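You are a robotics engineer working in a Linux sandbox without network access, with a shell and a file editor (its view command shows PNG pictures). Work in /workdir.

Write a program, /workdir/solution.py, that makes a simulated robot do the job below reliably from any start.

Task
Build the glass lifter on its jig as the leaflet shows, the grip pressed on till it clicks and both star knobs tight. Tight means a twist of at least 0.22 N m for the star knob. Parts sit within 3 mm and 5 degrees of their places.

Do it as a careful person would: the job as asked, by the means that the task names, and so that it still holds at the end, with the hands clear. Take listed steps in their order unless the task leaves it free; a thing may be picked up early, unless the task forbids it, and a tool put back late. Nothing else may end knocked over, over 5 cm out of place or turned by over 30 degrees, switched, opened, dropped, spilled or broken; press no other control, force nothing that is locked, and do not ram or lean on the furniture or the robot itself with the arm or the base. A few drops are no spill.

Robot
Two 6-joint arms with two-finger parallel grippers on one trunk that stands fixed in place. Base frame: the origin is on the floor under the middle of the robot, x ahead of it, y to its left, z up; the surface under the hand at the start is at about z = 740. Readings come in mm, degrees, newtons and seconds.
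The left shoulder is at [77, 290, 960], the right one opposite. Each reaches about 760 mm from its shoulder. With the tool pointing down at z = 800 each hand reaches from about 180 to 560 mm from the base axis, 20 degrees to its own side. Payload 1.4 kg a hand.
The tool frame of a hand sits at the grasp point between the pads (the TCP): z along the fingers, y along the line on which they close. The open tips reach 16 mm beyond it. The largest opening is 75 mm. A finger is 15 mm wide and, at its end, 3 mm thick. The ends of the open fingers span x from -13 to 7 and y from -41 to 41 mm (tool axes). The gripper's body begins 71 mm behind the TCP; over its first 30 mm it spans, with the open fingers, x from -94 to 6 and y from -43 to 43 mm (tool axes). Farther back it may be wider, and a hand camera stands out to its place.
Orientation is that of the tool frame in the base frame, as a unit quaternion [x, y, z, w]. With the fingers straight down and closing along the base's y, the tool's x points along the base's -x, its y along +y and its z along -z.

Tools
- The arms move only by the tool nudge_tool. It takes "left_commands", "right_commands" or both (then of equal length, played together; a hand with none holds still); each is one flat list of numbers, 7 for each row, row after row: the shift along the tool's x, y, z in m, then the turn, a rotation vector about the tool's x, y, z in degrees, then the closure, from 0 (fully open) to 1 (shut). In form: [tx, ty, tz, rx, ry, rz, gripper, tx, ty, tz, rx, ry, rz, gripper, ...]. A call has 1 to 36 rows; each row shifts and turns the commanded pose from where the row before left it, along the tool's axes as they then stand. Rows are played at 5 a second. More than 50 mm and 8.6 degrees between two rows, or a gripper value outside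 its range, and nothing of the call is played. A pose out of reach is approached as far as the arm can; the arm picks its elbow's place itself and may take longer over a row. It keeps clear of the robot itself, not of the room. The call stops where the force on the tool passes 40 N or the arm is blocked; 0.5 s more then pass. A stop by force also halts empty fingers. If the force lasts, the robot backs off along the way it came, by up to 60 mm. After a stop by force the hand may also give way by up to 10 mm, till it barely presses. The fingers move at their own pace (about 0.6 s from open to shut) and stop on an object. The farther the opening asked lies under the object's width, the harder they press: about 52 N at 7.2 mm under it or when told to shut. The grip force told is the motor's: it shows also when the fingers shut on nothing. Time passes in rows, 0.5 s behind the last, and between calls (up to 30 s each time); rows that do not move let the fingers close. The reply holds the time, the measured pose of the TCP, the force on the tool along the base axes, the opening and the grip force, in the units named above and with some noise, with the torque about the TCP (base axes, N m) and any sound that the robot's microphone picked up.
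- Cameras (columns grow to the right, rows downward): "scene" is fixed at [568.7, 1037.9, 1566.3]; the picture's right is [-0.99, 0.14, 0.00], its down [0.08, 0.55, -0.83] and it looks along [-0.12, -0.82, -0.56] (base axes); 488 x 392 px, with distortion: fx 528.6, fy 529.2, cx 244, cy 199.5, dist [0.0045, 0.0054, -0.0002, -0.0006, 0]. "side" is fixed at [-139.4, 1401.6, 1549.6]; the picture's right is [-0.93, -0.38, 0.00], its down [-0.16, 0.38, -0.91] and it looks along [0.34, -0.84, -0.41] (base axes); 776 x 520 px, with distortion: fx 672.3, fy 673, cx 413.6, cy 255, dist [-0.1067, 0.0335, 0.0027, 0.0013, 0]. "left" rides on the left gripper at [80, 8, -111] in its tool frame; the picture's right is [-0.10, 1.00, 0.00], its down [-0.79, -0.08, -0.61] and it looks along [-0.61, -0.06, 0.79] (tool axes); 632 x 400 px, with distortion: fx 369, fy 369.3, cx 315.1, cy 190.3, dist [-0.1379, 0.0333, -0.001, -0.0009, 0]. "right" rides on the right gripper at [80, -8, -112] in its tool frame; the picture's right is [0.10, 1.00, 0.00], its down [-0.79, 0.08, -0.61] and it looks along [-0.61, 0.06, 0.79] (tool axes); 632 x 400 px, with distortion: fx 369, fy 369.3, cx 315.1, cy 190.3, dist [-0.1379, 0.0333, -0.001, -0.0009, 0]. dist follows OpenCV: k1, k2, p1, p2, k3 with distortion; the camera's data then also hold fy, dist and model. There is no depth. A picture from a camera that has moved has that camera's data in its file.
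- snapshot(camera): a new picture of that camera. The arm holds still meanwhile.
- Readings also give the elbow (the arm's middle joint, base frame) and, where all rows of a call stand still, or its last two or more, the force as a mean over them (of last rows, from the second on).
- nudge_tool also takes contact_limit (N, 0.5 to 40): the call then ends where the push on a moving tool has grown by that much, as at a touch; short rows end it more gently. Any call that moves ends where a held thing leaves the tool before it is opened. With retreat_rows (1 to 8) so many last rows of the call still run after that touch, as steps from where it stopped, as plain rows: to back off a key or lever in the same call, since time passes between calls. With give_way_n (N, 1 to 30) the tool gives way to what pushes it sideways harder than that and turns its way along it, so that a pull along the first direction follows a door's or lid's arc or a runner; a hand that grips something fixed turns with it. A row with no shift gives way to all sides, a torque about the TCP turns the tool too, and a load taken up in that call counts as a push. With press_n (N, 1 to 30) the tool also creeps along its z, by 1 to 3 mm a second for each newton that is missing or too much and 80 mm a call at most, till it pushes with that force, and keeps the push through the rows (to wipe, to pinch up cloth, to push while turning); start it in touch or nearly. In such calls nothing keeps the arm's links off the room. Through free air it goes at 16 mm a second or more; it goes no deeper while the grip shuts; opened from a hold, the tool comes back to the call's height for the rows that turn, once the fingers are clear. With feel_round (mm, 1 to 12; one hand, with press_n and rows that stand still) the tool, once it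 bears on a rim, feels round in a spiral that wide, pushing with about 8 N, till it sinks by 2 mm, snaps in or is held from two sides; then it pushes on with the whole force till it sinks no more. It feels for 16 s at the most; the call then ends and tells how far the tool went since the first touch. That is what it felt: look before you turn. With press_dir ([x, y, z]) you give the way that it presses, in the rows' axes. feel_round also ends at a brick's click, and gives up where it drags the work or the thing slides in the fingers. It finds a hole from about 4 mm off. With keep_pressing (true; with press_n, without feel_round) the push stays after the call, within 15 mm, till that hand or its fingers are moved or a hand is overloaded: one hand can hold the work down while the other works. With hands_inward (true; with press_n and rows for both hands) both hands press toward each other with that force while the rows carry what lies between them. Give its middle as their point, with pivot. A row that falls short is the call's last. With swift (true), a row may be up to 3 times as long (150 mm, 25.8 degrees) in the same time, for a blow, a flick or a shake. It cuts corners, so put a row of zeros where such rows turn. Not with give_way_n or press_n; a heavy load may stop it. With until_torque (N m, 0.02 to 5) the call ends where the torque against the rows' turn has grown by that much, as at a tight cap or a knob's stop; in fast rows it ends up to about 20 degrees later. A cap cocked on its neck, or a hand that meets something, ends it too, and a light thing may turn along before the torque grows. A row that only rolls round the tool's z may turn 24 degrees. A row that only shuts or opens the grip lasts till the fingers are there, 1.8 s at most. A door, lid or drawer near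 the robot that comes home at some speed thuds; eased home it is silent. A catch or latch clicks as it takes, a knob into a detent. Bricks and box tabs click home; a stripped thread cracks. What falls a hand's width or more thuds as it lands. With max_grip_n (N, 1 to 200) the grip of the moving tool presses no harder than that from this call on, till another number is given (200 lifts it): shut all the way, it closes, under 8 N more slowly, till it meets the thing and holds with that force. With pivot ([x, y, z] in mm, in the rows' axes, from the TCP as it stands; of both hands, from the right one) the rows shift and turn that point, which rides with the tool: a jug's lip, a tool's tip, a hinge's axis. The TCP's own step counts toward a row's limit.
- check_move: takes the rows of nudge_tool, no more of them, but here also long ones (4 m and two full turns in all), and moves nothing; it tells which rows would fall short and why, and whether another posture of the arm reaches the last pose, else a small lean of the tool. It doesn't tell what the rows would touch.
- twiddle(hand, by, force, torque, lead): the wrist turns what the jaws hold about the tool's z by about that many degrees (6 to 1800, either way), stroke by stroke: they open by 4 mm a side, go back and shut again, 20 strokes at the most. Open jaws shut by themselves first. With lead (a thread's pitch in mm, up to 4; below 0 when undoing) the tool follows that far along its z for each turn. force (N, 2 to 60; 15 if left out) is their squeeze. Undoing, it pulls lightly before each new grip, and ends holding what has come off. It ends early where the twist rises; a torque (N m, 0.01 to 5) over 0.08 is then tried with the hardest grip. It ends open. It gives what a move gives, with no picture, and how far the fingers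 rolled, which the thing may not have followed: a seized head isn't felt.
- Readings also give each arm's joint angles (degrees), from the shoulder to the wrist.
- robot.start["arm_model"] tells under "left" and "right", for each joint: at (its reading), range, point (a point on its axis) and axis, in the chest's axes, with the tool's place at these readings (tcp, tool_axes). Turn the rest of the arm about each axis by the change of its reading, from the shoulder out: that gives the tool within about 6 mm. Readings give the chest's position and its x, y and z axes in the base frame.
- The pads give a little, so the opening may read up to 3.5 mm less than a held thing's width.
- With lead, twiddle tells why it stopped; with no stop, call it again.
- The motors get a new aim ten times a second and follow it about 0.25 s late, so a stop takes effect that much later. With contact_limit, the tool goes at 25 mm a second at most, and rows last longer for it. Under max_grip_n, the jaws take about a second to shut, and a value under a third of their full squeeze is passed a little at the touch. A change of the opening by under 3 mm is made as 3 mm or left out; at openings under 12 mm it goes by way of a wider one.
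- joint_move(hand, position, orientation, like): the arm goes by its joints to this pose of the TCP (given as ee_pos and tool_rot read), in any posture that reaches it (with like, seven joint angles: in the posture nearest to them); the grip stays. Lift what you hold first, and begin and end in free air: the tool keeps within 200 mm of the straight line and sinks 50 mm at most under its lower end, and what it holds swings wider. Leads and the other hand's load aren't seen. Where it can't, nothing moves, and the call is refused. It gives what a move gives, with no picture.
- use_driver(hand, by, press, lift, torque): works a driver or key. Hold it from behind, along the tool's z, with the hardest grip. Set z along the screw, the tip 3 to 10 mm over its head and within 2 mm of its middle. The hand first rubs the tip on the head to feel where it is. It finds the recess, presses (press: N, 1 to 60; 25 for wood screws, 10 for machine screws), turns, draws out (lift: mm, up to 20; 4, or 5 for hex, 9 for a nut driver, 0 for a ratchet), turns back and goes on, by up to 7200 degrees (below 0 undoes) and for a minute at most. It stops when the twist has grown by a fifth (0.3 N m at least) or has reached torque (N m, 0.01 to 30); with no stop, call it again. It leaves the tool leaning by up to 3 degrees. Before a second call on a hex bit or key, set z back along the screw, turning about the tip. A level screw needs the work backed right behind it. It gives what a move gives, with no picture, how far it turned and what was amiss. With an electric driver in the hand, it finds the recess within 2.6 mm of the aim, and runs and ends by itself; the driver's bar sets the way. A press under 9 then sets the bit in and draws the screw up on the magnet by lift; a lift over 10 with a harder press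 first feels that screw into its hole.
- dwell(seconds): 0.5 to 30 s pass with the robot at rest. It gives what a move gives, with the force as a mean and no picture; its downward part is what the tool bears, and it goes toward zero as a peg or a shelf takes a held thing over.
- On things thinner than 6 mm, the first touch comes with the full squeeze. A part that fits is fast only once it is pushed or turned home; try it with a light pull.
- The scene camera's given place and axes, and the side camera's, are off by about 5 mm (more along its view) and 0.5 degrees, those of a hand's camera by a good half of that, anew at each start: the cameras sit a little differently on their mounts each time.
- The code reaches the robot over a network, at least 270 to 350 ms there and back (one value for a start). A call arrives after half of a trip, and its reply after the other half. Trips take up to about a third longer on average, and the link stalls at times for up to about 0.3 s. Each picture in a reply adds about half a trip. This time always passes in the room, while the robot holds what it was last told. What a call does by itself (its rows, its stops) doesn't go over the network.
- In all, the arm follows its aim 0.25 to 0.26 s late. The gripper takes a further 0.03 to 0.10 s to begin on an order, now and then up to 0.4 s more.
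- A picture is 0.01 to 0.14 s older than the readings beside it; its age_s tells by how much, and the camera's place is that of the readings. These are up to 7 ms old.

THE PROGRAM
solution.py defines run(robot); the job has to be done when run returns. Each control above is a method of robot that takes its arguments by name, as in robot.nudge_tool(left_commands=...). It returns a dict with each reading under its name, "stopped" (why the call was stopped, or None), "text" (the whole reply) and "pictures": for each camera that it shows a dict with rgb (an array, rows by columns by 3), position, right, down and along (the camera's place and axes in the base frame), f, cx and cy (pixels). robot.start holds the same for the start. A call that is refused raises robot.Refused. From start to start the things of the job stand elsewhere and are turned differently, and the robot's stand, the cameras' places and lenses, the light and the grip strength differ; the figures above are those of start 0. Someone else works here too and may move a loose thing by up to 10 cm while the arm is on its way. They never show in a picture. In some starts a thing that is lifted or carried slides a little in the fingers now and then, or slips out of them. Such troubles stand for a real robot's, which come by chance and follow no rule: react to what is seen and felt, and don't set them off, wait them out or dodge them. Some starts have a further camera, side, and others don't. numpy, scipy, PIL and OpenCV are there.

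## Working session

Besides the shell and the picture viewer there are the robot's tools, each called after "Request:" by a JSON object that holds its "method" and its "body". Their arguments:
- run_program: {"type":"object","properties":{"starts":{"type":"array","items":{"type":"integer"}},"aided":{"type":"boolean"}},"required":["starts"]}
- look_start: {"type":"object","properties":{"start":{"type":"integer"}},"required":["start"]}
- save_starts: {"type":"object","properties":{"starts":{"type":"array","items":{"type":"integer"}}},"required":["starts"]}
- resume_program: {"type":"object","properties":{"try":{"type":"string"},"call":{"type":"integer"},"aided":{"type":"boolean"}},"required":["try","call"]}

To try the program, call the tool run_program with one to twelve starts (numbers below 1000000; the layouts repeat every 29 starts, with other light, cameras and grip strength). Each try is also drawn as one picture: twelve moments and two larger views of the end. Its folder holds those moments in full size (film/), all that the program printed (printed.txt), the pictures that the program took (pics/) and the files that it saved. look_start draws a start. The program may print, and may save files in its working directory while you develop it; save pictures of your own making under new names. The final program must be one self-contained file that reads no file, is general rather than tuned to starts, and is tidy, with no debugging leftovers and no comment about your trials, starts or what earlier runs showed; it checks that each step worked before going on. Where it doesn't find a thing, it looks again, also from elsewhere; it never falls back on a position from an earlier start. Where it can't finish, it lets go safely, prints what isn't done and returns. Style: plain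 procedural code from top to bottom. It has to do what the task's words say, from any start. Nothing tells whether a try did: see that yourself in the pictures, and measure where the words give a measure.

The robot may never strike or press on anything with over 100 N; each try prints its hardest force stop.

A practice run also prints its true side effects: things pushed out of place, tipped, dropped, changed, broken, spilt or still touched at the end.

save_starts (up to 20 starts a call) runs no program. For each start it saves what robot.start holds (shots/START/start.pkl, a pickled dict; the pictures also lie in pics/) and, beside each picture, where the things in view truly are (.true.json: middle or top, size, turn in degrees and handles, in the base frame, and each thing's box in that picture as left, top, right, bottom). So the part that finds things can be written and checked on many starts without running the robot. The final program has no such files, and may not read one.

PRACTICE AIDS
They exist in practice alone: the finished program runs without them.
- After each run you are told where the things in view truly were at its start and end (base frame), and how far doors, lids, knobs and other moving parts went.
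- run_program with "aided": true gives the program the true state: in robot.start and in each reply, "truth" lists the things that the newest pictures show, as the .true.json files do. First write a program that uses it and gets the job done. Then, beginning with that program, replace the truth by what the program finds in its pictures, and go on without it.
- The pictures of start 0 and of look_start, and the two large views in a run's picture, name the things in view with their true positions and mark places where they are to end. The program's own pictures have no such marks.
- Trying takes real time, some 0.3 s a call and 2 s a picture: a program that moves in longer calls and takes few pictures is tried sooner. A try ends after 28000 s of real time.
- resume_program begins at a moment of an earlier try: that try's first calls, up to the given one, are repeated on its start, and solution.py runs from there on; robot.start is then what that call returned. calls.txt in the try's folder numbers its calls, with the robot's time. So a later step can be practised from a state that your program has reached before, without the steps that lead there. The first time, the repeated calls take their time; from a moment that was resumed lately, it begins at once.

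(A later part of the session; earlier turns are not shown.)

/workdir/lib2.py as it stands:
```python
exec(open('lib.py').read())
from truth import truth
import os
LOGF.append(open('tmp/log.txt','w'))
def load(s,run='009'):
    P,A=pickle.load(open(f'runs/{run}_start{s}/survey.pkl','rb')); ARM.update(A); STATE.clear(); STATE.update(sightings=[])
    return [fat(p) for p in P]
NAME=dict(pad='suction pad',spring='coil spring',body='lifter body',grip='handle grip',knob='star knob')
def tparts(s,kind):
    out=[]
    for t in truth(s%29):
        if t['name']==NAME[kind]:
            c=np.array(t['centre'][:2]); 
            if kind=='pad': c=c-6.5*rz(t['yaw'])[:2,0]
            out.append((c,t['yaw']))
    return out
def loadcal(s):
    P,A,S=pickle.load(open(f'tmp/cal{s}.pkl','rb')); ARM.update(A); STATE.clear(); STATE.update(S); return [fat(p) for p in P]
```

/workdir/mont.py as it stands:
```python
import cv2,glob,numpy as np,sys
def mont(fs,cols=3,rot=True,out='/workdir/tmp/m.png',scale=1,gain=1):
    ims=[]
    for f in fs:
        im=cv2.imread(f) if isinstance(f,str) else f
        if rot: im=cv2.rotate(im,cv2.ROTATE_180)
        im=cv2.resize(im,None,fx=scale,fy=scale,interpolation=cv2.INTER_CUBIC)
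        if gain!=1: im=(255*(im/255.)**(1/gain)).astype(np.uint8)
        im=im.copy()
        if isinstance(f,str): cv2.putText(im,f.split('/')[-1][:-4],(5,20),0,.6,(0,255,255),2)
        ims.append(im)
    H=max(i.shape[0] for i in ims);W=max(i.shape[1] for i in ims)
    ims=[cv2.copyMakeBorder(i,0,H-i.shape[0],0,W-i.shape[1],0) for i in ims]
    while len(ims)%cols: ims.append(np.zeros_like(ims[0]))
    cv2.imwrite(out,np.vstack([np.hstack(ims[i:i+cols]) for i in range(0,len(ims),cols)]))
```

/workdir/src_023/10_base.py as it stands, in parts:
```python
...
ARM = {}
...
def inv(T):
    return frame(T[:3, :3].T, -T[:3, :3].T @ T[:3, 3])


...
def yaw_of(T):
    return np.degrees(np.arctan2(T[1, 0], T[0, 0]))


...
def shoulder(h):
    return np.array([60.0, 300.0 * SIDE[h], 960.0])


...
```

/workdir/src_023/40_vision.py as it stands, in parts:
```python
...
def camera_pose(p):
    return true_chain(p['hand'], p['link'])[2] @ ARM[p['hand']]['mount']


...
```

Request:
{"method": "run_program", "body": {"starts": [58,61,62,63,66,68,69,71,72,74,76,77]}}

```text
start 58: the program ran to its end; ended at 463 s after 170 calls; force stops 0; side effects: none; picture: runs/026_start58/film.png
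truly, at the start (base frame, mm): suction pad middle [486.0, 279.0, 763.0], turned 152.0 degrees; coil spring middle [663.0, -29.0, 747.0], turned 39.0 degrees; suction pad middle [426.0, -283.0, 763.0], turned -28.0 degrees; coil spring middle [581.0, -114.0, 747.0], turned 134.0 degrees; lifter body middle [362.0, -1.0, 766.0], turned -95.0 degrees; handle grip middle [637.0, -402.0, 747.0], turned 67.0 degrees; star knob middle [606.0, 180.0, 749.0], turned -167.0 degrees; star knob middle [481.0, -453.0, 749.0], turned 27.0 degrees
truly, at the end (base frame, mm): suction pad middle [504.0, 98.0, 775.0], turned 90.0 degrees; coil spring middle [398.0, 64.0, 753.0], turned 172.0 degrees; suction pad middle [505.0, -156.0, 775.0], turned -90.0 degrees; coil spring middle [504.0, -149.0, 766.0], turned 135.0 degrees; lifter body middle [362.0, -1.0, 766.0], turned -95.0 degrees; handle grip middle [535.0, -353.0, 747.0], turned 61.0 degrees; star knob middle [606.0, 180.0, 749.0], turned -167.0 degrees; star knob middle [481.0, -453.0, 749.0], turned 27.0 degrees
slipped spring 0.0 [670.6  -38.97 783.98] [670.17 -39.68 793.21]
found [672.92 -28.3  740.03] 0.26
slipped spring 0.0 [ 602.19 -168.34  785.49] [497.55  75.52 830.53]
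found [400.67  62.4  740.75] 0.07
Not finished: a spring lies out of reach. Not mounted: spring, body, grip, knob, knob.
time 462.8

start 61: the program ran to its end; ended at 1634 s after 583 calls; force stops 0; side effects: none; picture: runs/026_start61/film.png
truly, at the start (base frame, mm): suction pad middle [502.0, 418.0, 763.0], turned -76.0 degrees; coil spring middle [682.0, 354.0, 747.0], turned 147.0 degrees; suction pad middle [426.0, -229.0, 763.0], turned -11.0 degrees; coil spring middle [389.0, -360.0, 747.0], turned -43.0 degrees; lifter body middle [346.0, 10.0, 766.0], turned -87.0 degrees; handle grip middle [607.0, -237.0, 747.0], turned -97.0 degrees; star knob middle [591.0, 245.0, 749.0], turned 105.0 degrees; star knob middle [528.0, -410.0, 749.0], turned -164.0 degrees
truly, at the end (base frame, mm): suction pad middle [505.0, 147.0, 775.0], turned 89.0 degrees; coil spring middle [503.0, 141.0, 766.0], turned 146.0 degrees; suction pad middle [506.0, -106.0, 775.0], turned -92.0 degrees; lifter body middle [505.0, 20.0, 785.0], turned -90.0 degrees; handle grip middle [505.0, 20.0, 805.0], turned 91.0 degrees; star knob middle [505.0, 141.0, 794.0], turned 46.0 degrees; star knob middle [506.0, -99.0, 794.0], turned -142.0 degrees
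slipped grip 27.9 [ 506.8  -239.69  787.74] [ 506.8  -239.69  787.74]
awry [-5.03 -0.65  9.94  3.29 -3.18  1.1 ] 0.65
The glass lifter is built: the grip has clicked and both knobs are tight.
time 1633.9

start 62: the program ran to its end; ended at 1376 s after 502 calls; force stops 0; side effects: none; picture: runs/026_start62/film.png
truly, at the start (base frame, mm): suction pad middle [323.0, 336.0, 763.0], turned -139.0 degrees; coil spring middle [597.0, 110.0, 747.0], turned -178.0 degrees; suction pad middle [324.0, -245.0, 763.0], turned -84.0 degrees; coil spring middle [550.0, -147.0, 747.0], turned 5.0 degrees; lifter body middle [301.0, 1.0, 766.0], turned -84.0 degrees; handle grip middle [435.0, -439.0, 747.0], turned 6.0 degrees; star knob middle [514.0, 320.0, 749.0], turned -49.0 degrees; star knob middle [518.0, -318.0, 749.0], turned -130.0 degrees
truly, at the end (base frame, mm): suction pad middle [454.0, 98.0, 775.0], turned 89.0 degrees; coil spring middle [452.0, 92.0, 766.0], turned -163.0 degrees; suction pad middle [455.0, -155.0, 775.0], turned -91.0 degrees; coil spring middle [454.0, -149.0, 766.0], turned -9.0 degrees; lifter body middle [454.0, -28.0, 785.0], turned -90.0 degrees; handle grip middle [454.0, -28.0, 805.0], turned 90.0 degrees; star knob middle [454.0, 91.0, 794.0], turned -81.0 degrees; star knob middle [455.0, -149.0, 794.0], turned 169.0 degrees
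The glass lifter is built: the grip has clicked and both knobs are tight.
time 1376.2

start 63: the program ran to its end; ended at 1416 s after 517 calls; force stops 0; side effects: none; picture: runs/026_start63/film.png
truly, at the start (base frame, mm): suction pad middle [351.0, 194.0, 763.0], turned 135.0 degrees; coil spring middle [534.0, 307.0, 747.0], turned -175.0 degrees; suction pad middle [283.0, -368.0, 763.0], turned -22.0 degrees; coil spring middle [480.0, -370.0, 747.0], turned 65.0 degrees; lifter body middle [316.0, -105.0, 766.0], turned -85.0 degrees; handle grip middle [387.0, -514.0, 747.0], turned -125.0 degrees; star knob middle [473.0, 188.0, 749.0], turned 52.0 degrees; star knob middle [578.0, -356.0, 749.0], turned 79.0 degrees
truly, at the end (base frame, mm): suction pad middle [453.0, -3.0, 775.0], turned 86.0 degrees; coil spring middle [453.0, -9.0, 766.0], turned -174.0 degrees; suction pad middle [454.0, -256.0, 775.0], turned -90.0 degrees; coil spring middle [453.0, -250.0, 766.0], turned 65.0 degrees; lifter body middle [453.0, -129.0, 785.0], turned -90.0 degrees; handle grip middle [453.0, -129.0, 805.0], turned -90.0 degrees; star knob middle [453.0, -9.0, 794.0], turned -12.0 degrees; star knob middle [454.0, -249.0, 794.0], turned -46.0 degrees
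The glass lifter is built: the grip has clicked and both knobs are tight.
time 1415.4

start 66: the program ran to its end; ended at 1510 s after 562 calls; force stops 0; side effects: none; picture: runs/026_start66/film.png
truly, at the start (base frame, mm): suction pad middle [316.0, 276.0, 763.0], turned 47.0 degrees; coil spring middle [546.0, 286.0, 747.0], turned -21.0 degrees; suction pad middle [336.0, -334.0, 763.0], turned 152.0 degrees; coil spring middle [480.0, -493.0, 747.0], turned -25.0 degrees; lifter body middle [317.0, -42.0, 766.0], turned -88.0 degrees; handle grip middle [491.0, -366.0, 747.0], turned -72.0 degrees; star knob middle [396.0, 166.0, 749.0], turned 94.0 degrees; star knob middle [577.0, -261.0, 749.0], turned 119.0 degrees
truly, at the end (base frame, mm): suction pad middle [454.0, 48.0, 775.0], turned 88.0 degrees; coil spring middle [454.0, 43.0, 766.0], turned -23.0 degrees; suction pad middle [455.0, -205.0, 775.0], turned -91.0 degrees; coil spring middle [454.0, -198.0, 766.0], turned -43.0 degrees; lifter body middle [454.0, -79.0, 785.0], turned -90.0 degrees; handle grip middle [454.0, -79.0, 805.0], turned 90.0 degrees; star knob middle [454.0, 41.0, 794.0], turned 130.0 degrees; star knob middle [455.0, -198.0, 794.0], turned -173.0 degrees
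The glass lifter is built: the grip has clicked and both knobs are tight.
time 1510.3

start 68: the program ran to its end; ended at 1478 s after 541 calls; force stops 0; side effects: none; picture: runs/026_start68/film.png
truly, at the start (base frame, mm): suction pad middle [320.0, 242.0, 763.0], turned -34.0 degrees; coil spring middle [566.0, 73.0, 747.0], turned 112.0 degrees; suction pad middle [324.0, -384.0, 763.0], turned 154.0 degrees; coil spring middle [337.0, -282.0, 747.0], turned -72.0 degrees; lifter body middle [310.0, -54.0, 766.0], turned -95.0 degrees; handle grip middle [641.0, -349.0, 747.0], turned -41.0 degrees; star knob middle [456.0, 171.0, 749.0], turned -86.0 degrees; star knob middle [434.0, -537.0, 749.0], turned 147.0 degrees
truly, at the end (base frame, mm): suction pad middle [455.0, 46.0, 775.0], turned 89.0 degrees; coil spring middle [453.0, 40.0, 766.0], turned 110.0 degrees; suction pad middle [455.0, -206.0, 775.0], turned -91.0 degrees; coil spring middle [454.0, -200.0, 766.0], turned -75.0 degrees; lifter body middle [455.0, -80.0, 785.0], turned -90.0 degrees; handle grip middle [455.0, -80.0, 805.0], turned 90.0 degrees; star knob middle [455.0, 40.0, 794.0], turned -68.0 degrees; star knob middle [455.0, -200.0, 794.0], turned 125.0 degrees
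The glass lifter is built: the grip has clicked and both knobs are tight.
time 1477.8

start 69: the program ran to its end; ended at 562 s after 207 calls; force stops 0; side effects: none; picture: runs/026_start69/film.png
truly, at the start (base frame, mm): suction pad middle [378.0, 249.0, 763.0], turned 175.0 degrees; coil spring middle [532.0, 191.0, 747.0], turned -163.0 degrees; suction pad middle [321.0, -450.0, 763.0], turned -142.0 degrees; coil spring middle [659.0, -401.0, 747.0], turned -169.0 degrees; lifter body middle [367.0, -80.0, 766.0], turned -90.0 degrees; handle grip middle [575.0, -348.0, 747.0], turned -123.0 degrees; star knob middle [630.0, 322.0, 749.0], turned -10.0 degrees; star knob middle [456.0, -427.0, 749.0], turned -140.0 degrees
truly, at the end (base frame, mm): suction pad middle [504.0, 47.0, 775.0], turned 90.0 degrees; coil spring middle [503.0, 42.0, 766.0], turned -146.0 degrees; suction pad middle [505.0, -207.0, 775.0], turned -90.0 degrees; coil spring middle [505.0, -200.0, 766.0], turned -153.0 degrees; lifter body middle [504.0, -80.0, 785.0], turned -90.0 degrees; handle grip middle [495.0, -452.0, 754.0], turned -119.0 degrees; star knob middle [630.0, 322.0, 749.0], turned -10.0 degrees; star knob middle [456.0, -427.0, 749.0], turned -140.0 degrees
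Not finished: a grip lies out of reach. Not mounted: grip, knob, knob.
time 562.0

start 71: the program ran to its end; ended at 1379 s after 497 calls; force stops 0; side effects: none; picture: runs/026_start71/film.png
truly, at the start (base frame, mm): suction pad middle [322.0, 203.0, 763.0], turned 62.0 degrees; coil spring middle [551.0, 84.0, 747.0], turned -63.0 degrees; suction pad middle [284.0, -413.0, 763.0], turned -164.0 degrees; coil spring middle [526.0, -173.0, 747.0], turned 126.0 degrees; lifter body middle [261.0, -101.0, 766.0], turned 96.0 degrees; handle grip middle [472.0, -438.0, 747.0], turned 146.0 degrees; star knob middle [497.0, -23.0, 749.0], turned 170.0 degrees; star knob middle [414.0, -570.0, 749.0], turned 79.0 degrees
truly, at the end (base frame, mm): suction pad middle [405.0, -4.0, 775.0], turned 88.0 degrees; coil spring middle [403.0, -11.0, 766.0], turned -127.0 degrees; suction pad middle [405.0, -258.0, 775.0], turned -92.0 degrees; coil spring middle [404.0, -251.0, 766.0], turned 168.0 degrees; lifter body middle [405.0, -131.0, 785.0], turned 90.0 degrees; handle grip middle [405.0, -131.0, 805.0], turned -90.0 degrees; star knob middle [404.0, -11.0, 794.0], turned 145.0 degrees; star knob middle [406.0, -251.0, 794.0], turned 57.0 degrees
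The glass lifter is built: the grip has clicked and both knobs are tight.
time 1378.9

start 72: the program ran to its end; ended at 2038 s after 776 calls; force stops 0; side effects: none; picture: runs/026_start72/film.png
truly, at the start (base frame, mm): suction pad middle [432.0, 221.0, 763.0], turned 138.0 degrees; coil spring middle [324.0, 110.0, 747.0], turned 113.0 degrees; suction pad middle [366.0, -343.0, 763.0], turned -100.0 degrees; coil spring middle [589.0, -376.0, 747.0], turned -100.0 degrees; lifter body middle [367.0, -97.0, 766.0], turned -95.0 degrees; handle grip middle [687.0, -516.0, 747.0], turned 127.0 degrees; star knob middle [670.0, 296.0, 749.0], turned -124.0 degrees; star knob middle [510.0, -480.0, 749.0], turned 96.0 degrees
truly, at the end (base frame, mm): suction pad middle [505.0, -4.0, 775.0], turned 89.0 degrees; coil spring middle [503.0, -11.0, 766.0], turned 142.0 degrees; suction pad middle [506.0, -257.0, 775.0], turned -93.0 degrees; coil spring middle [506.0, -252.0, 766.0], turned -86.0 degrees; lifter body middle [506.0, -130.0, 785.0], turned -90.0 degrees; handle grip middle [506.0, -130.0, 805.0], turned -90.0 degrees; star knob middle [505.0, -11.0, 794.0], turned 139.0 degrees; star knob middle [507.0, -251.0, 794.0], turned -34.0 degrees
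The glass lifter is built: the grip has clicked and both knobs are tight.
time 2037.3

start 74: the program ran to its end; ended at 515 s after 189 calls; force stops 0; side effects: none; picture: runs/026_start74/film.png
truly, at the start (base frame, mm): suction pad middle [417.0, 344.0, 763.0], turned 179.0 degrees; coil spring middle [495.0, 193.0, 747.0], turned 9.0 degrees; suction pad middle [429.0, -367.0, 763.0], turned 90.0 degrees; coil spring middle [352.0, -458.0, 747.0], turned 18.0 degrees; lifter body middle [350.0, -121.0, 766.0], turned -92.0 degrees; handle grip middle [771.0, -378.0, 747.0], turned 27.0 degrees; star knob middle [647.0, 263.0, 749.0], turned 79.0 degrees; star knob middle [676.0, -484.0, 749.0], turned -123.0 degrees
truly, at the end (base frame, mm): suction pad middle [505.0, 46.0, 775.0], turned 90.0 degrees; coil spring middle [505.0, 39.0, 766.0], turned 69.0 degrees; suction pad middle [504.0, -206.0, 775.0], turned -90.0 degrees; coil spring middle [502.0, -200.0, 766.0], turned 18.0 degrees; lifter body middle [504.0, -80.0, 785.0], turned -90.0 degrees; handle grip middle [757.0, -318.0, 747.0], turned 17.0 degrees; star knob middle [647.0, 263.0, 749.0], turned 79.0 degrees; star knob middle [676.0, -484.0, 749.0], turned -123.0 degrees
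Not finished: a grip lies out of reach. Not mounted: grip, knob, knob.
time 515.2

start 76: the program ran to its end; ended at 2633 s after 1066 calls; force stops 0; side effects: none; picture: runs/026_start76/film.png
truly, at the start (base frame, mm): suction pad middle [407.0, 160.0, 763.0], turned -129.0 degrees; coil spring middle [623.0, 201.0, 747.0], turned 59.0 degrees; suction pad middle [379.0, -426.0, 763.0], turned -137.0 degrees; coil spring middle [609.0, -183.0, 747.0], turned 169.0 degrees; lifter body middle [364.0, -146.0, 766.0], turned -96.0 degrees; handle grip middle [703.0, -460.0, 747.0], turned 57.0 degrees; star knob middle [479.0, 328.0, 749.0], turned 145.0 degrees; star knob middle [543.0, -498.0, 749.0], turned 18.0 degrees
truly, at the end (base frame, mm): suction pad middle [503.0, -3.0, 775.0], turned 86.0 degrees; coil spring middle [501.0, -9.0, 766.0], turned 72.0 degrees; suction pad middle [506.0, -256.0, 775.0], turned -92.0 degrees; coil spring middle [504.0, -249.0, 766.0], turned 154.0 degrees; lifter body middle [504.0, -129.0, 785.0], turned -89.0 degrees; handle grip middle [504.0, -129.0, 805.0], turned 91.0 degrees; star knob middle [503.0, -9.0, 794.0], turned 60.0 degrees; star knob middle [506.0, -249.0, 794.0], turned 8.0 degrees
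slipped pad 0.0 [399.68 171.02 792.78] [437.17 111.67 806.57]
found [426.5  124.69 738.59] 0.18
The glass lifter is built: the grip has clicked and both knobs are tight.
time 2632.8

start 77: the program ran to its end; ended at 1888 s after 754 calls; force stops 0; side effects: none; picture: runs/026_start77/film.png
truly, at the start (base frame, mm): suction pad middle [454.0, 238.0, 763.0], turned 11.0 degrees; coil spring middle [556.0, 159.0, 747.0], turned -68.0 degrees; suction pad middle [500.0, -378.0, 763.0], turned -92.0 degrees; coil spring middle [359.0, -399.0, 747.0], turned -9.0 degrees; lifter body middle [387.0, -62.0, 766.0], turned -88.0 degrees; handle grip middle [448.0, -509.0, 747.0], turned -61.0 degrees; star knob middle [601.0, 291.0, 749.0], turned 163.0 degrees; star knob middle [657.0, -129.0, 749.0], turned 16.0 degrees
truly, at the end (base frame, mm): suction pad middle [553.0, 47.0, 775.0], turned 86.0 degrees; coil spring middle [551.0, 40.0, 766.0], turned -72.0 degrees; suction pad middle [555.0, -205.0, 775.0], turned -91.0 degrees; coil spring middle [554.0, -198.0, 766.0], turned -102.0 degrees; lifter body middle [554.0, -79.0, 785.0], turned 91.0 degrees; handle grip middle [554.0, -79.0, 805.0], turned -89.0 degrees; star knob middle [553.0, 41.0, 794.0], turned 107.0 degrees; star knob middle [555.0, -199.0, 794.0], turned -174.0 degrees
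The glass lifter is built: the grip has clicked and both knobs are tight.
time 1888.1
```

```bash
cd /workdir; cat lg.sh mv.py; grep -h "gauge\|pressed" runs/026_start{61,62,63,66,68,71,72,76,77}/log.txt | grep -A2 gauge | cut -c1-120 | grep -v '^--' | awk '/gauge/{printf "\n%s |", $0} /pressed/{printf " %s %s %s %s",$5,$6,$7,$8}' | head -30
```

```text
#!/bin/bash
# lg.sh run from to pattern
awk -v a=$2 -v b=$3 '$1>=a && $1<=b' runs/$1/log.txt | grep -E "${4:-.}" | grep -v "follow miss\|pulse\|checkpoint" | sed 's/np.float64//g; s/  */ /g; s/\[ /[/g' | cut -c1-${5:-130}
import sys,glob
from mont import mont
run=sys.argv[1]; fs=[f for n in sys.argv[4:] for f in sorted(glob.glob(f'runs/{run}/v{n}*.jpg'))]
mont(fs,int(sys.argv[2]),False,scale=float(sys.argv[3]),gain=1.25)

272  717.4 right gauge 0.62 [-0.48 -0.22 -0.85] | [ 1.34 0.04 1.54 [-1.36 -0.56 -2.99 0.28
419 1156.3 left gauge -2.51 [-0.38 -0.62 -0.68] | [-0.56 0.25 -9.27 0.11 [ 1.81 -1.59 -0.67
214  545.2 left gauge 0.04 [-0.18 -0.5  -0.85] | [ 2.1 -1.21 0.04 [ 1.08 -0.97 -4.05
356  955.9 right gauge -1.45 [ 0.03 -0.53 -0.85] | [-0.31 -1.35 1.09 -0.33 [-1.31 0.52 -0.96 0.11
214  546.7 left gauge 0.98 [-0.55 -0.47 -0.69] | [-0.43 -0.28 1.5 -0.17 [-7.34 -0.65 -4.97 -0.16
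373  995.2 right gauge -0.53 [ 0.08 -0.52 -0.85] | [-8.35 0.1 -5.85 -0.51 [-0.2 0.35 0.34 -0.13
260  643.5 left gauge 0.74 [ 0.42 -0.3  -0.86] | [ 0.78 -0.4 1.64 [ 1.03 -0.27 -7.27
410 1065.0 right gauge 1.77 [ 0.07 -0.54 -0.84] | [-1.81 -0.63 0.6 0.01 [ 1.96 -0.35 0.3
258  639.1 left gauge -0.55 [ 0.3  -0.42 -0.85] | [-1.27 -1.11 -0.76 -0.39 [-1.05 -0.05 -5.56 -0.16
398 1047.2 right gauge 0.06 [ 0.06 -0.52 -0.85] | [-0.7 -0.13 0.4 -0.02 [ 0.03 0.35 0.16
224  566.4 right gauge 0.55 [ 0.04 -0.52 -0.85] | [ 2.26 0.07 -4.98 [-1.16 0.53 0.22 0.22
359  958.3 right gauge -0.1 [ 0.37 -0.57 -0.73] | [ 1.27 -0.77 0.36 [-0.89 -0.02 -0.45 0.48
407 1011.5 right gauge -0.73 [-0.33 -0.39 -0.86] | [ 0.16 -0.47 0.89 [ 0.16 -0.62 -6.45
559 1460.7 left gauge 0.95 [-0.77 -0.36 -0.54] | [ 1.51 -1.6 -4.1 [-0. 1.22 0.91 -0.
727 1698.1 left gauge -0.15 [-0.59 -0.53 -0.61] | [ 0.31 -0.65 -0.47 [ 0.87 -0.83 -4.94
923 2205.0 right gauge -0.56 [ 0.03 -0.72 -0.69] | [-0.78 0.08 -0.37 -0.13 [ 1.34 -0.06 0.97
247  622.5 left gauge 0.86 [-0.43 -0.66 -0.61] | [ 0.07 -1.49 1.91 [ 1.91 0.45 -6.76
551 1344.1 right gauge 1.26 [-0.52 -0.09 -0.85] | [-2.86 0.22 -8.72 0. [ 2.26 -1. -4.12
```

```bash
cd /workdir; for s in 69 74; do echo == $s; grep -n "gather\|rake\|look grip\|plan grip\|recheck\|held grip\|closed" runs/026_start$s/log.txt | cut -c1-150 | tail -22; done; ls runs/026_start69/ | grep -i "grip\|raked\|search\|recheck"; ls runs/026_start74/ | grep -i "grip\|raked\|search\|recheck"
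```

```text
== 69
38: 30   87.7 checkpoint gather
49: 37  133.5 right closed 11.5 error [-0.28  0.08 -0.18  0.05 -0.3   0.07] after [-0.15  0.03 -0.14  0.06 -0.28  0.07]
92: 63  194.1 left closed 11.5 error [ 0.76  0.19 -0.06 -0.02  0.46 -0.19] after [ 0.77  0.19 -0.06 -0.02  0.46 -0.19]
149:102  273.8 left closed 24.3 error [ 0.47 -0.21  0.02 -0.1   0.02  0.39] after [ 0.34 -0.21 -0.01 -0.1  -0.    0.39]
193:128  334.9 right closed 24.5 error [-1.32  0.34 -0.51  0.12  0.14 -0.39] after [-1.32  0.34 -0.51  0.12  0.14 -0.39]
237:152  386.8 right closed 21.6 error [-0.12  0.18  0.18 -0.08  0.27 -0.2 ] after [-0.12  0.18  0.17 -0.08  0.27 -0.2 ]
263:165  420.7 plan grip 0 3.83 right 10.0 False
266:167  428.0 right look grip [ 0.06  1.34  2.28 -0.06 -0.05  0.69] 1.0 78
268:169  431.5 right look grip [-2.02 -1.19  3.34 -0.04 -0.02  0.49] 1.0 74
272:173  441.1 right closed 12.2 error [ 0.22  0.83 -0.42 -0.07  0.01  0.04] after [ 0.64  0.91 -0.59 -0.1   0.01 -0.01]
274:175  446.9 plan grip 0 1.85 right 16.0 False
277:177  455.0 recheck failed grip 0.36 41
280:179  463.7 plan grip 0 inf None None False
281:179  463.7 rake grip 0.54 right [-0.61 -0.79 -0.  ] 130.0
284:181  471.2 right look grip [-0.48  1.59  3.09 -0.32  0.01  1.75] 0.82 82
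293:192  496.9 right look grip [-8.44 -3.65  2.1  -0.39 -0.01  4.37] 0.73 82
294:192  496.9 plan grip 0 1.9 right 16.0 False
297:194  503.6 recheck failed grip 0.38 43
312:206  550.1 plan grip 0 inf None None False
313:206  550.1 rake grip inf None None None
== 74
37: 30   88.2 gather grip 695.65 inf inf None
38: 30   88.2 rake grip -2.15 right [-0.89  0.45  0.  ] 160.0
41: 32  125.0 recheck failed grip 0.49 56
44: 34  132.8 gather grip 698.28 inf inf None
45: 34  132.8 rake grip 1.45 right [-0.4   0.92  0.  ] 70.0
48: 36  141.8 right look grip [ 3.04  1.97 -2.62  0.14  0.19  0.85] 0.82 93
55: 44  161.6 recheck failed grip 0.33 32
56: 44  161.6 right look grip [  5.42  -8.43   0.81   0.09  -0.16 -10.06] 0.6 62
57: 44  161.6 gather grip 677.46 inf inf None
58: 44  161.6 checkpoint gather
72: 53  188.2 left closed 11.6 error [-0.24 -0.01  0.64  0.55 -0.4  -0.08] after [-0.24 -0.01  0.64  0.55 -0.4  -0.08]
124: 86  267.6 right closed 11.6 error [-0.24  0.12  0.37 -0.03  0.17  0.08] after [-0.22  0.08  0.58 -0.06  0.16  0.08]
168:115  335.6 right closed 24.1 error [ 0.57  0.48  0.45 -0.04  0.12 -0.05] after [ 0.92  0.01  0.55 -0.06  0.13  0.06]
211:140  397.7 left closed 24.1 error [ 0.76 -0.05  1.07 -0.1   0.06  0.25] after [ 0.69 -0.07  0.94 -0.1   0.04  0.25]
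267:172  469.4 right closed 21.8 error [-0.73  0.52  0.13  0.27 -0.2  -0.21] after [-0.88  0.32  0.18  0.31 -0.24 -0.22]
299:188  507.1 plan grip 0 inf None None False
300:188  507.1 rake grip inf None None None
v167_look_grip.jpg
v169_look_grip.jpg
v177_look_grip.jpg
v177_recheck.jpg
v179_search.jpg
v181_look_grip.jpg
v190_raked.jpg
v192_look_grip.jpg
v194_look_grip.jpg
v194_recheck.jpg
v196_search.jpg
v198_search.jpg
v200_search.jpg
v203_search.jpg
v206_search.jpg
v032_look_grip.jpg
v032_recheck.jpg
v034_search.jpg
v036_look_grip.jpg
v042_raked.jpg
v044_look_grip.jpg
v044_recheck.jpg
```

```bash
cd /workdir; rm -f tmp/m.png; python mv.py 026_start69 3 0.55 167 169 177_rech 179 181 190 192 194_rech 206; ./lg.sh 026_start69 165 180 . 170
```

```text
165 420.7 right jig [-0.08 0.19 -0.62 0.54 -0.12 0.16] 0.86 254
165 420.7 right work [-0.1 -0.11 -0. -0. 0. 0. ] 0.26 49
165 420.7 body placed [-0. 0.5 -1.2 -0.1 0. 0. ] 0.89 402
165 420.7 plan grip 0 3.83 right 10.0 False
165 420.7 right route 1 9.0
167 428.0 right look grip [0.06 1.34 2.28 -0.06 -0.05 0.69] 1.0 78
169 431.5 right look grip [-2.02 -1.19 3.34 -0.04 -0.02 0.49] 1.0 74
173 441.1 right closed 12.2 error [0.22 0.83 -0.42 -0.07 0.01 0.04] after [0.64 0.91 -0.59 -0.1 0.01 -0.01]
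175 446.9 plan grip 0 1.85 right 16.0 False
175 446.9 right route 1 9.0
177 455.0 recheck failed grip 0.36 41
177 455.0 right route 1 9.0
179 463.7 plan grip 0 inf None None False
179 463.7 rake grip 0.54 right [-0.61 -0.79 -0. ] 130.0
179 463.7 right route 1 8.9
```

View /workdir/tmp/m.png

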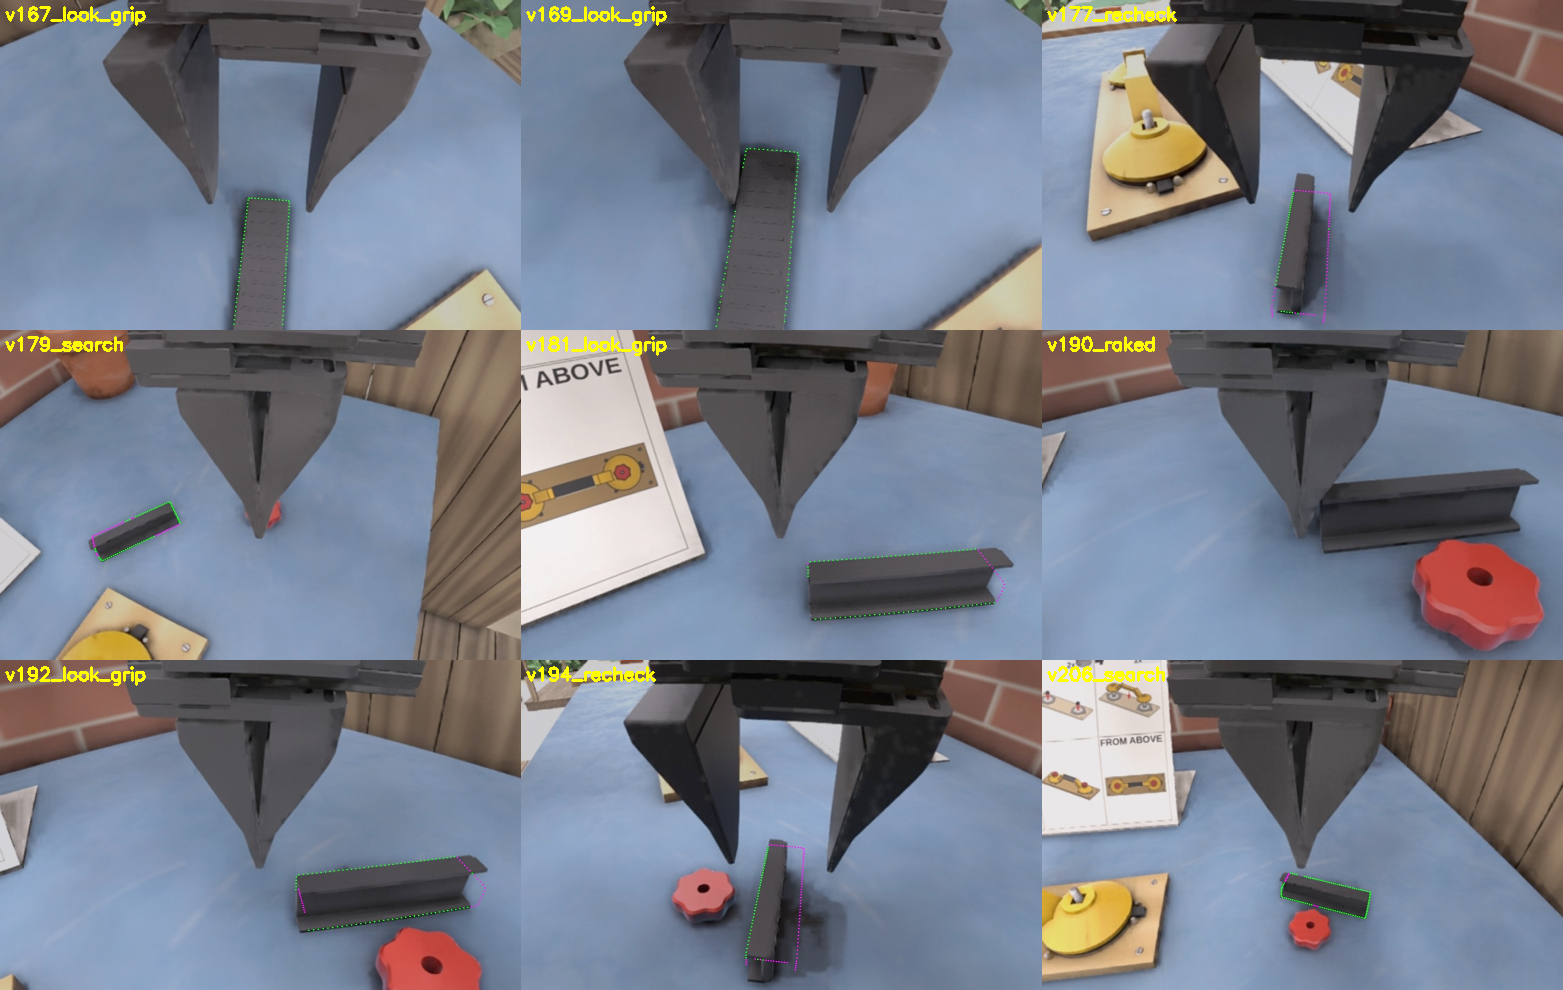

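```bash
cd /workdir; cat replay.py | head -40; cat > t44.py <<'EOF'
exec(open('replay.py').read())
C=pickle.load(open('runs/026_start69/calls.pkl','rb'))
for i in range(166,176):
    n,k,r,a=C[i]; print(i+1,n,len(k.get('right_commands',[]))//7,r['time'],r['right_ee_pos'],r['right_force'],r['right_width'],r['right_grip_force'],r.get('heard'))
K=pickle.load(open('runs/026_start69/kept.pkl','rb'))
for k in K:
    if k['call'] in (167,169,177,179):
        g=[t for t in k['things'] if t['kind']=='grip'][0]; print(k['name'],k['call'],g['pose'][:3,3],yaw_of(g['pose']),k['jig'][:3,3],yaw_of(k['jig']))
EOF
python t44.py; for r in runs/026_start*; do grep -h "look grip" $r/log.txt | tail -2 | awk '{printf "%s ", $0; print ""}' | sed 's/  */ /g' | cut -c1-90; done
```

```text
exec(open('/workdir/lib2.py').read())
import json
from PIL import Image
class Replay:
    """Feeds the recorded replies of a run."""
    class Refused(Exception): pass
    def __init__(s,run):
        s.dir=f'/workdir/runs/{run}'; st=int(run.split('start')[1])
        s.start=pickle.load(open(f'/workdir/shots/{st}/start.pkl','rb'))
        s.rec=pickle.load(open(s.dir+'/calls.pkl','rb')); s.calls=[]
        s.files=[f for f in sorted(_g.glob(s.dir+'/pics/*.png'),key=lambda f:int(f.split('/')[-1].split('_')[0])) if '/000_' not in f]
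    def pic(s,k,h):
        f=s.files[s.calls.count('snapshot')-1][:-4]; assert f.endswith(h)
        d=json.load(open(f+'.json')); d['rgb']=np.array(Image.open(f+'.png').convert('RGB')); return d
    def __getattr__(s,n):
        def call(**k):
            name,kw,r,_=s.rec[len(s.calls)]; assert name==n,(name,n,len(s.calls)); s.calls.append(n); r=dict(r)
            if n=='snapshot': r['pictures']={k['camera']:s.pic(len(s.calls)+OFF,k['camera'])}
            return r
        return call
OFF=0
def show(*a): pass
def checkpoint(*a): pass
 32 122.0 right look grip [-1.16 1.77 0.5 -0.11 1.01 -0.01] 0.93 106 
 39 143.0 right look grip [ 1.05 -8.01 0.76 0.1 -0.79 -5.95] 0.79 78 
203 548.2 right look grip [11.44 -0.02 -0.93 0.03 -0.92 -0.1 ] 1.0 114 
205 551.6 right look grip [10.22 1.08 1.08 -0.1 -0.53 -0.01] 0.97 111 
152 403.5 right look grip [1.11 0. 1.03 0. 1.21 0.05] 1.0 110 
154 407.0 right look grip [ 1.56 -1.02 2.25 0.1 1.03 0.14] 1.0 114 
161 423.3 right look grip [-1.1 -1.2 2.55 0.05 -0.03 -0.03] 0.98 84 
163 426.7 right look grip [-0.34 -1.67 2.59 0.12 1.36 0.05] 1.0 104 
193 498.8 right look grip [ 2.07 0.81 2.36 -2.78 -0.92 1.2 ] 0.98 102 
195 502.2 right look grip [ 1.19 0.24 2.32 -4.41 -0.46 1.58] 0.99 103 
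177 453.6 right look grip [ 1.5 -2.31 0.52 0. -0.79 -0.2 ] 1.0 114 
179 457.2 right look grip [ 0.9 -2.06 1.08 0.06 -0.62 -0.44] 1.0 114 
181 471.2 right look grip [-0.48 1.59 3.09 -0.32 0.01 1.75] 0.82 82 
192 496.9 right look grip [-8.44 -3.65 2.1 -0.39 -0.01 4.37] 0.73 82 
152 406.1 right look grip [ 0.56 -4.45 2.65 0. -0.33 0.33] 0.97 87 
154 409.5 right look grip [-1.44 -1.66 2.84 -0.02 -1.23 0.29] 0.98 102 
338 864.3 right look grip [ 3.63 0.81 2.96 -1.97 0.76 2.43] 0.89 80 
340 867.7 right look grip [-0.22 -0.92 2.5 -2.93 1.11 2.84] 0.91 104 
 36 141.8 right look grip [ 3.04 1.97 -2.62 0.14 0.19 0.85] 0.82 93 
 44 161.6 right look grip [ 5.42 -8.43 0.81 0.09 -0.16 -10.06] 0.6 62 
668 1562.4 right look grip [-1.21 1.32 0.89 3.58 1.6 0.47] 0.91 101 
670 1565.8 right look grip [-0.45 -0.08 1.69 4.43 1.12 0.51] 0.93 106 
165 449.7 right look grip [-0.03 -3.66 4.05 -0.14 -0.29 0.22] 0.99 90 
167 453.0 right look grip [-1.27 -1.09 5.26 -0.06 -0.47 -0.06] 0.96 87 Traceback (most recent call last):
  File "/workdir/t44.py", line 4, in <module>
    n,k,r,a=C[i]; print(i+1,n,len(k.get('right_commands',[]))//7,r['time'],r['right_ee_pos'],r['right_force'],r['right_width'],r['right_grip_force'],r.get('heard'))
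                                                                 ~^^^^^^^^
KeyError: 'time'
```

```bash
cd /workdir; sed -i "s/r\['time'\],r\['right_ee_pos'\],r\['right_force'\],r\['right_width'\],r\['right_grip_force'\],r.get('heard')/[r.get(x) for x in ('time','right_ee_pos','right_force','right_width','right_grip_force','heard')]/" t44.py; python t44.py; grep -n "jig \|work " runs/026_start69/log.txt | sed 's/  */ /g' | cut -c1-100 | tail -32 | grep right
```

```text
167 snapshot 0 [None, None, None, None, None, None]
168 nudge_tool 10 [431.5, [556.9, -361.4, 772.5], [-0.7, 0.4, 0.0], 44.6, 0.0, None]
169 snapshot 0 [None, None, None, None, None, None]
170 nudge_tool 9 [434.8, [561.2, -362.7, 756.9], [-0.9, -0.2, -1.5], 44.6, 0.0, None]
171 nudge_tool 3 [436.3, [567.0, -363.0, 760.6], [-0.2, 0.8, -0.1], 44.6, 0.0, None]
172 nudge_tool 3 [437.8, [565.7, -363.7, 760.0], [0.5, 0.4, -1.0], 44.6, 0.0, None]
173 nudge_tool 7 [441.1, [566.0, -363.5, 760.1], [-0.3, 1.0, 0.1], 12.2, 28.6, None]
174 nudge_tool 5 [443.0, [566.0, -363.8, 760.3], [0.4, -0.5, -0.1], 45.1, 0.0, None]
175 nudge_tool 15 [446.9, [557.5, -375.0, 821.6], [-0.9, 0.4, -0.5], 45.1, 0.0, None]
176 nudge_tool 34 [455.0, [565.8, -368.0, 824.6], [-1.5, -0.2, 0.1], 45.1, 0.0, None]
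look_grip 167 [ 578.67 -331.48  738.56] 58.2422901217827 [499.02 -66.88 752.  ] 91.63844955025056
look_grip 169 [ 577.56 -330.72  740.83] 58.935256083917224 [499.02 -66.88 752.  ] 91.63844955025056
recheck 177 [ 578.61 -333.81  741.89] 58.729854739773224 [499.02 -66.88 752.  ] 91.63844955025056
look_grip 177 [ 578.61 -333.81  741.89] 58.729854739773224 [499.02 -66.88 752.  ] 91.63844955025056
search 179 [ 578.61 -333.81  741.89] 58.729854739773224 [499.02 -66.88 752.  ] 91.63844955025056
66: 47 152.3 right jig [ 0.41 -1.46 0.6 0.04 0.08 0.09] 0.98 132
76: 54 170.1 right jig [ 0.55 -0.9 -0.64 0.5 0. 0.03] 0.92 138
200:132 343.9 right jig [-0.31 -0.32 0.26 1.11 -0.05 0.2 ] 0.81 207
201:132 343.9 right work [-0.02 -0.43 0.05 -0.01 0.03 0.05] 0.86 127
206:135 350.0 right jig [ 0.44 1.1 -0.1 1.64 -0.01 0.13] 0.77 204
207:135 350.0 right work [-0.06 -0.04 0.03 -0.02 0.02 0.02] 0.71 110
211:137 352.2 right jig [ 0.92 -0.52 1.7 0.5 -0.17 0.34] 0.7 194
212:137 352.2 right work [-0.01 -1.06 0.04 -0.01 0.02 0.12] 0.84 126
218:141 357.6 right jig [ 0.81 -1.29 1.43 1.08 -0.12 0.08] 0.72 201
219:141 357.6 right work [-0.04 -0.17 0.04 -0.01 0.02 0.05] 0.67 108
225:145 368.7 right jig [ 0.56 -0.23 0.13 1.7 -0.05 0.27] 0.9 180
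226:145 368.7 right work [-0.03 -0.28 0.01 -0. 0.01 -0.01] 0.91 100
244:156 396.5 right jig [ 0.76 -0.22 0.14 -0.34 -0.55 0.12] 0.84 91
245:156 396.5 right work [-0.04 -0.51 0. 0. -0. -0.04] 0.85 12
250:159 403.0 right jig [ 0.61 -0.12 1.38 -0.06 -0.39 -0.02] 0.95 62
251:159 403.0 right work [0. 0. 0. 0. 0. 0.] 0.0 0
259:165 420.7 right jig [-0.08 0.19 -0.62 0.54 -0.12 0.16] 0.86 254
260:165 420.7 right work [-0.1 -0.11 -0. -0. 0. 0. ] 0.26 49
```

```bash
cd /workdir; ./lg.sh 023_start36 225 330 "grip|closed|slip|found|stopped|reply" 150 | head -30; grep -h "closed" runs/02[2-6]_start*/log.txt | awk '$5>26 && $5<33 {printf "%s ", $5} END {print ""}'; grep -H "closed" runs/02[1-6]_start*/log.txt | awk '{w=$(NF>0?0:0)} {for(i=1;i<=NF;i++) if($i=="closed") w=$(i+1)} !((w>10.5&&w<12.1)||(w>23&&w<25.5)||(w>21&&w<22.2)||(w>27&&w<29.5)||(w>38&&w<42)) {print}' | cut -c1-150
```

```text
227 607.3 plan grip 0 inf None None False
227 607.3 rake grip -5.96 right [-0.99 0.12 -0. ] 90.0
229 614.0 right look grip [7.87 0.08 1.87 0.17 0.52 0.42] 0.98 91
239 637.6 right look grip [-7.88 -10.18 -1.45 -0.11 0.1 14.98] 1.0 80
239 637.6 plan grip 0 4.3 right 20.0 False
242 649.4 right look grip [-0.95 0.38 1.74 -0. 0. -0.11] 0.99 73
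244 652.6 right look grip [0.45 -1.62 2.4 -0.01 -0.16 0.08] 0.98 80
248 662.1 right closed 28.5 error [0.67 0.08 0.23 -0.03 0.43 -0.02] after [0.83 -0.39 -0.04 0.05 0.45 0.01]
250 665.0 right held grip 28.5 [0.14 0.18 2.19 0.47 0.08 0.2 ] 1.0 48
251 665.0 reply nudge_tool ['stopped in row 11 (right hand): the held thing left the tool; the commanded pose is now the measured one']
251 669.3 right stopped: stopped in row 11 (right hand): the held thing left the tool; the commanded pose is now the measured one
252 670.3 ## slipped grip 0.0 [532.34 -336.86 789.6 ] [515.13 -318.72 818.84]
257 681.6 ## found [510.58 -347.02 738.67] 0.15
257 681.6 plan grip 0 4.42 right 20.0 False
259 688.9 right look grip [2.59 1.44 4.32 0.04 -0.05 0.35] 0.99 75
261 692.2 right look grip [3.38 0.61 5.16 -0.02 0.09 0.31] 0.99 81
268 705.7 right closed 28.5 error [-0.12 0.12 0.62 -0.28 -0.62 -0.02] after [-0.12 0.2 0.68 -0.29 -0.61 -0.03]
270 708.5 right held grip 28.5 [0.02 0.09 2.18 0.05 -0.08 -0.2 ] 1.0 50
271 708.5 reply nudge_tool ['stopped in row 7 (right hand): the held thing left the tool; the commanded pose is now the measured one']
271 711.9 right stopped: stopped in row 7 (right hand): the held thing left the tool; the commanded pose is now the measured one
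272 713.0 ## slipped grip 0.0 [512.63 -321.96 791.04] [502.92 -311.67 820.81]
277 726.6 ## found [478.75 -321.23 739.24] 0.29
277 726.6 plan grip 0 4.24 right 20.0 False
279 736.1 right look grip [-4.45 -0.33 6.24 0.07 -0.05 -0.59] 0.95 82
281 739.4 right look grip [2.99 0.37 6.63 0.09 0.03 -0.22] 0.82 85
287 751.9 right closed 28.1 error [0.17 0.12 -0.04 -0.26 -0.3 -0.29] after [0.07 -0.13 -0.29 -0.22 -0.33 -0.28]
289 754.7 right held grip 28.1 [2.21 -0.02 2.51 0.15 -1.49 -0.03] 0.75 44
292 768.3 right held grip 27.9 [-2.36 0.34 7.8 -0.45 0.82 -0.42] 0.84 52
292 768.3 ## slipped grip 27.9 [559.37 -83.26 859.29] [559.37 -83.26 859.29]
301 789.3 right look grip [-1.95 -2.1 4.2 0.03 0.19 -0.19] 0.88 92
28.3 28.5 28.5 28.4 28.1 28.3 28.5 28.5 28.4 28.3 28.5 28.4 28.3 28.5 28.5 28.4 28.4 28.4 28.3 28.5 28.5 28.4 28.6 28.6 28.5 28.3 28.5 28.5 28.1 28.1 28.3 28.1 28.1 28.3 28.1 28.1 28.3 28.6 28.4 28.6 28.6 28.4 28.1 28.5 28.4 28.4 28.4 28.4 28.4 28.3 28.2 28.5 28.6 28.5 28.5 28.4 28.4 28.2 28.6 28.6 28.6 28.6 28.6 28.1 28.6 28.4 28.4 28.4 28.6 28.6 28.4 28.4 28.6 28.4 28.6 28.6 
runs/026_start69/log.txt:173  441.1 right closed 12.2 error [ 0.22  0.83 -0.42 -0.07  0.01  0.04] after [ 0.64  0.91 -0.59 -0.1   0.01 -0.01]
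```

```bash
cd /workdir; cat > t45.py <<'EOF'
exec(open('replay.py').read())
import glob,collections
Z=collections.defaultdict(list)
for d in sorted(glob.glob('runs/02[36]_start*')):
    if '023_start45' in d: continue
    K=pickle.load(open(d+'/kept.pkl','rb'))
    for a,k in enumerate(K):
        if k['name'].startswith('look_') and k['T'][0] is not None and a+1<len(K) and K[a+1]['name']=='held':
            h=k['p']['hand']; ARM[h]=k['arm']; P=camera_pose(k['p'])@k['T'][0]
            n=K[a+1]; ARM[h]=n['arm']; ih=n['arm']['mount']@n['T'][0]; dz=(ih@inv(n['arm']['in hand']))[:3,3]
            Z[k['name']].append([P[2,3]-740,*dz])
for n,v in Z.items():
    v=np.array(v); print(n,len(v),'z',np.percentile(v[:,0],[0,10,50,90,100]),'held dz',np.percentile(v[:,3],[0,10,50,90,100]),'dx',np.percentile(v[:,1],[10,50,90]),'corr',np.corrcoef(v[:,0],v[:,3])[0,1].round(2))
EOF
python t45.py
```

```text
look_pad 47 z [-0.5   1.09  2.09  3.43  3.75] held dz [-0.73 -0.41  0.06  0.66  0.99] dx [-1.4  -0.71  0.34] corr 0.05
look_spring 44 z [-4.48 -1.78  0.41  1.82  2.91] held dz [-0.64 -0.45 -0.18  0.31  1.16] dx [-0.55 -0.1   0.78] corr 0.11
look_body 22 z [1.31 1.67 2.39 3.32 3.63] held dz [-0.26 -0.21  0.28  1.21  1.62] dx [-1.12 -0.52  0.37] corr -0.2
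look_grip 53 z [ 0.    1.03  6.09 62.43 63.68] held dz [-1.01  0.2   1.15  2.48 13.9 ] dx [-2.35 -0.11  1.3 ] corr -0.22
look_knob 41 z [-1.9   0.13  1.82  3.47  4.3 ] held dz [-0.35  0.21  1.24  2.08  3.06] dx [-1.77 -0.76  0.23] corr 0.35
```

```bash
cd /workdir; cat > t45.py <<'EOF'
exec(open('replay.py').read())
import glob,collections
Z=collections.defaultdict(list)
for d in sorted(glob.glob('runs/02[36]_start*')):
    if '023_start45' in d: continue
    K=pickle.load(open(d+'/kept.pkl','rb'))
    for a,k in enumerate(K):
        if k['T'] and k['T'][0] is not None and (k['name'].startswith('look_') or k['name']=='placed'):
            h=k['p']['hand']; ARM[h]=k['arm']; P=camera_pose(k['p'])@k['T'][0]
            if P[2,3]<750 and k['name']!='placed': Z[k['name']].append([P[2,3]-740,np.linalg.norm(P[:2,3]-shoulder(h)[:2]),k['T'][0][2,3]])
for n,v in Z.items():
    v=np.array(v); print(n,len(v),[(lo,int(((v[:,1]>lo)&(v[:,1]<=lo+80)).sum()),round(float(np.median(v[(v[:,1]>lo)&(v[:,1]<=lo+80),0])),1),round(float(np.std(v[(v[:,1]>lo)&(v[:,1]<=lo+80),0])),1)) for lo in range(220,700,80) if ((v[:,1]>lo)&(v[:,1]<=lo+80)).sum()>2])
EOF
python t45.py; for k in pad spring body grip knob; do grep -h "$k placed" runs/026_start*/log.txt | sed 's/.*\[//; s/\].*//' | awk -v k=$k '{s+=$3; q+=$3*$3; n++} END {print k, n, s/n, sqrt(q/n-s*s/n/n)}'; done;  grep -h -B3 "pad placed" runs/026_start*/log.txt | grep -c pressed; for d in runs/026_start*; do grep "pressed" $d/log.txt | head -2 | sed 's/[^[]*\[//; s/\].*//' | awk '{printf "%s ",$3}'; done
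```

```text
look_grip 101 [(220, 3, 3.4, 1.2), (300, 3, 1.7, 0.9), (380, 55, 3.8, 2.5), (460, 23, 1.7, 1.1), (540, 11, 0.4, 1.2), (620, 6, -2.2, 1.5)]
look_pad 125 [(220, 34, 1.8, 1.0), (300, 58, 1.5, 0.9), (380, 27, 1.4, 1.0), (460, 6, 3.0, 1.2)]
look_spring 93 [(220, 4, -0.9, 0.7), (300, 16, 0.1, 0.9), (380, 10, 0.6, 1.1), (460, 29, 0.5, 0.9), (540, 23, -0.9, 0.9), (620, 9, -1.4, 1.8)]
look_body 44 [(220, 8, 1.8, 0.7), (300, 17, 2.6, 0.9), (380, 19, 2.3, 0.8)]
look_knob 90 [(220, 4, 3.5, 0.6), (300, 4, 2.7, 0.2), (380, 39, 2.2, 1.0), (460, 31, 1.4, 1.3), (540, 10, 0.4, 0.6)]
pad 24 0.895833 0.285013
spring 23 -0.073913 0.138994
body 11 0.3 1.93156
grip 25 1.5 2.3162
knob 18 0.377778 0.706758
24
-0.34 -1.36 -1.05 -0.68 -1.01 -0.57 -0.96 1.16 0.24 0.14 0.3 -0.85 0.48 -0.38 0.16 -1.43 -0.45 0.89 0.83 -0.16 -0.02 -0.56 0.97 0.7 
```

```bash
cd /workdir; rm -f tmp/m.png; python mv.py 026_start74 3 0.55 032_rech 034 036 042 044; ./lg.sh 026_start74 28 45 . 190 | tail -22
```

```text
 30 88.2 jig right [517.14 -78.04 761.21] 1.0 366 0.91
 30 88.2 jig right [520.86 -86.27 757.78] 0.95 304 0.85
 30 88.2 stock pad [(array([409., -370.]), (4.9)), (array([394., 345.]), (4.9))]
 30 88.2 stock spring [(array([470., 197.]), (6.7)), (array([336., -452.]), (2.6))]
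 30 88.2 stock body [(array([329., -117.]), (3.4))]
 30 88.2 stock grip [(array([751., -371.]), (1.6))]
 30 88.2 stock knob [(array([620., 269.]), (3.9)), (array([657., -478.]), (3.2))]
 30 88.2 gather grip 695.65 inf inf None
 30 88.2 rake grip -2.15 right [-0.89 0.45 0. ] 160.0
 30 88.2 right route 1 9.0
 32 125.0 recheck failed grip 0.49 56
 32 125.0 right route 1 9.0
 34 132.8 gather grip 698.28 inf inf None
 34 132.8 rake grip 1.45 right [-0.4 0.92 0. ] 70.0
 34 132.8 right route 1 7.0
 36 141.8 right look grip [3.04 1.97 -2.62 0.14 0.19 0.85] 0.82 93
 44 161.6 recheck failed grip 0.33 32
 44 161.6 right look grip [5.42 -8.43 0.81 0.09 -0.16 -10.06] 0.6 62
 44 161.6 gather grip 677.46 inf inf None
 44 161.6 plan pad 1 0.71 left 8.0 False
 44 161.6 right route 1 1.31
 45 170.6 left route 1 9.0
```

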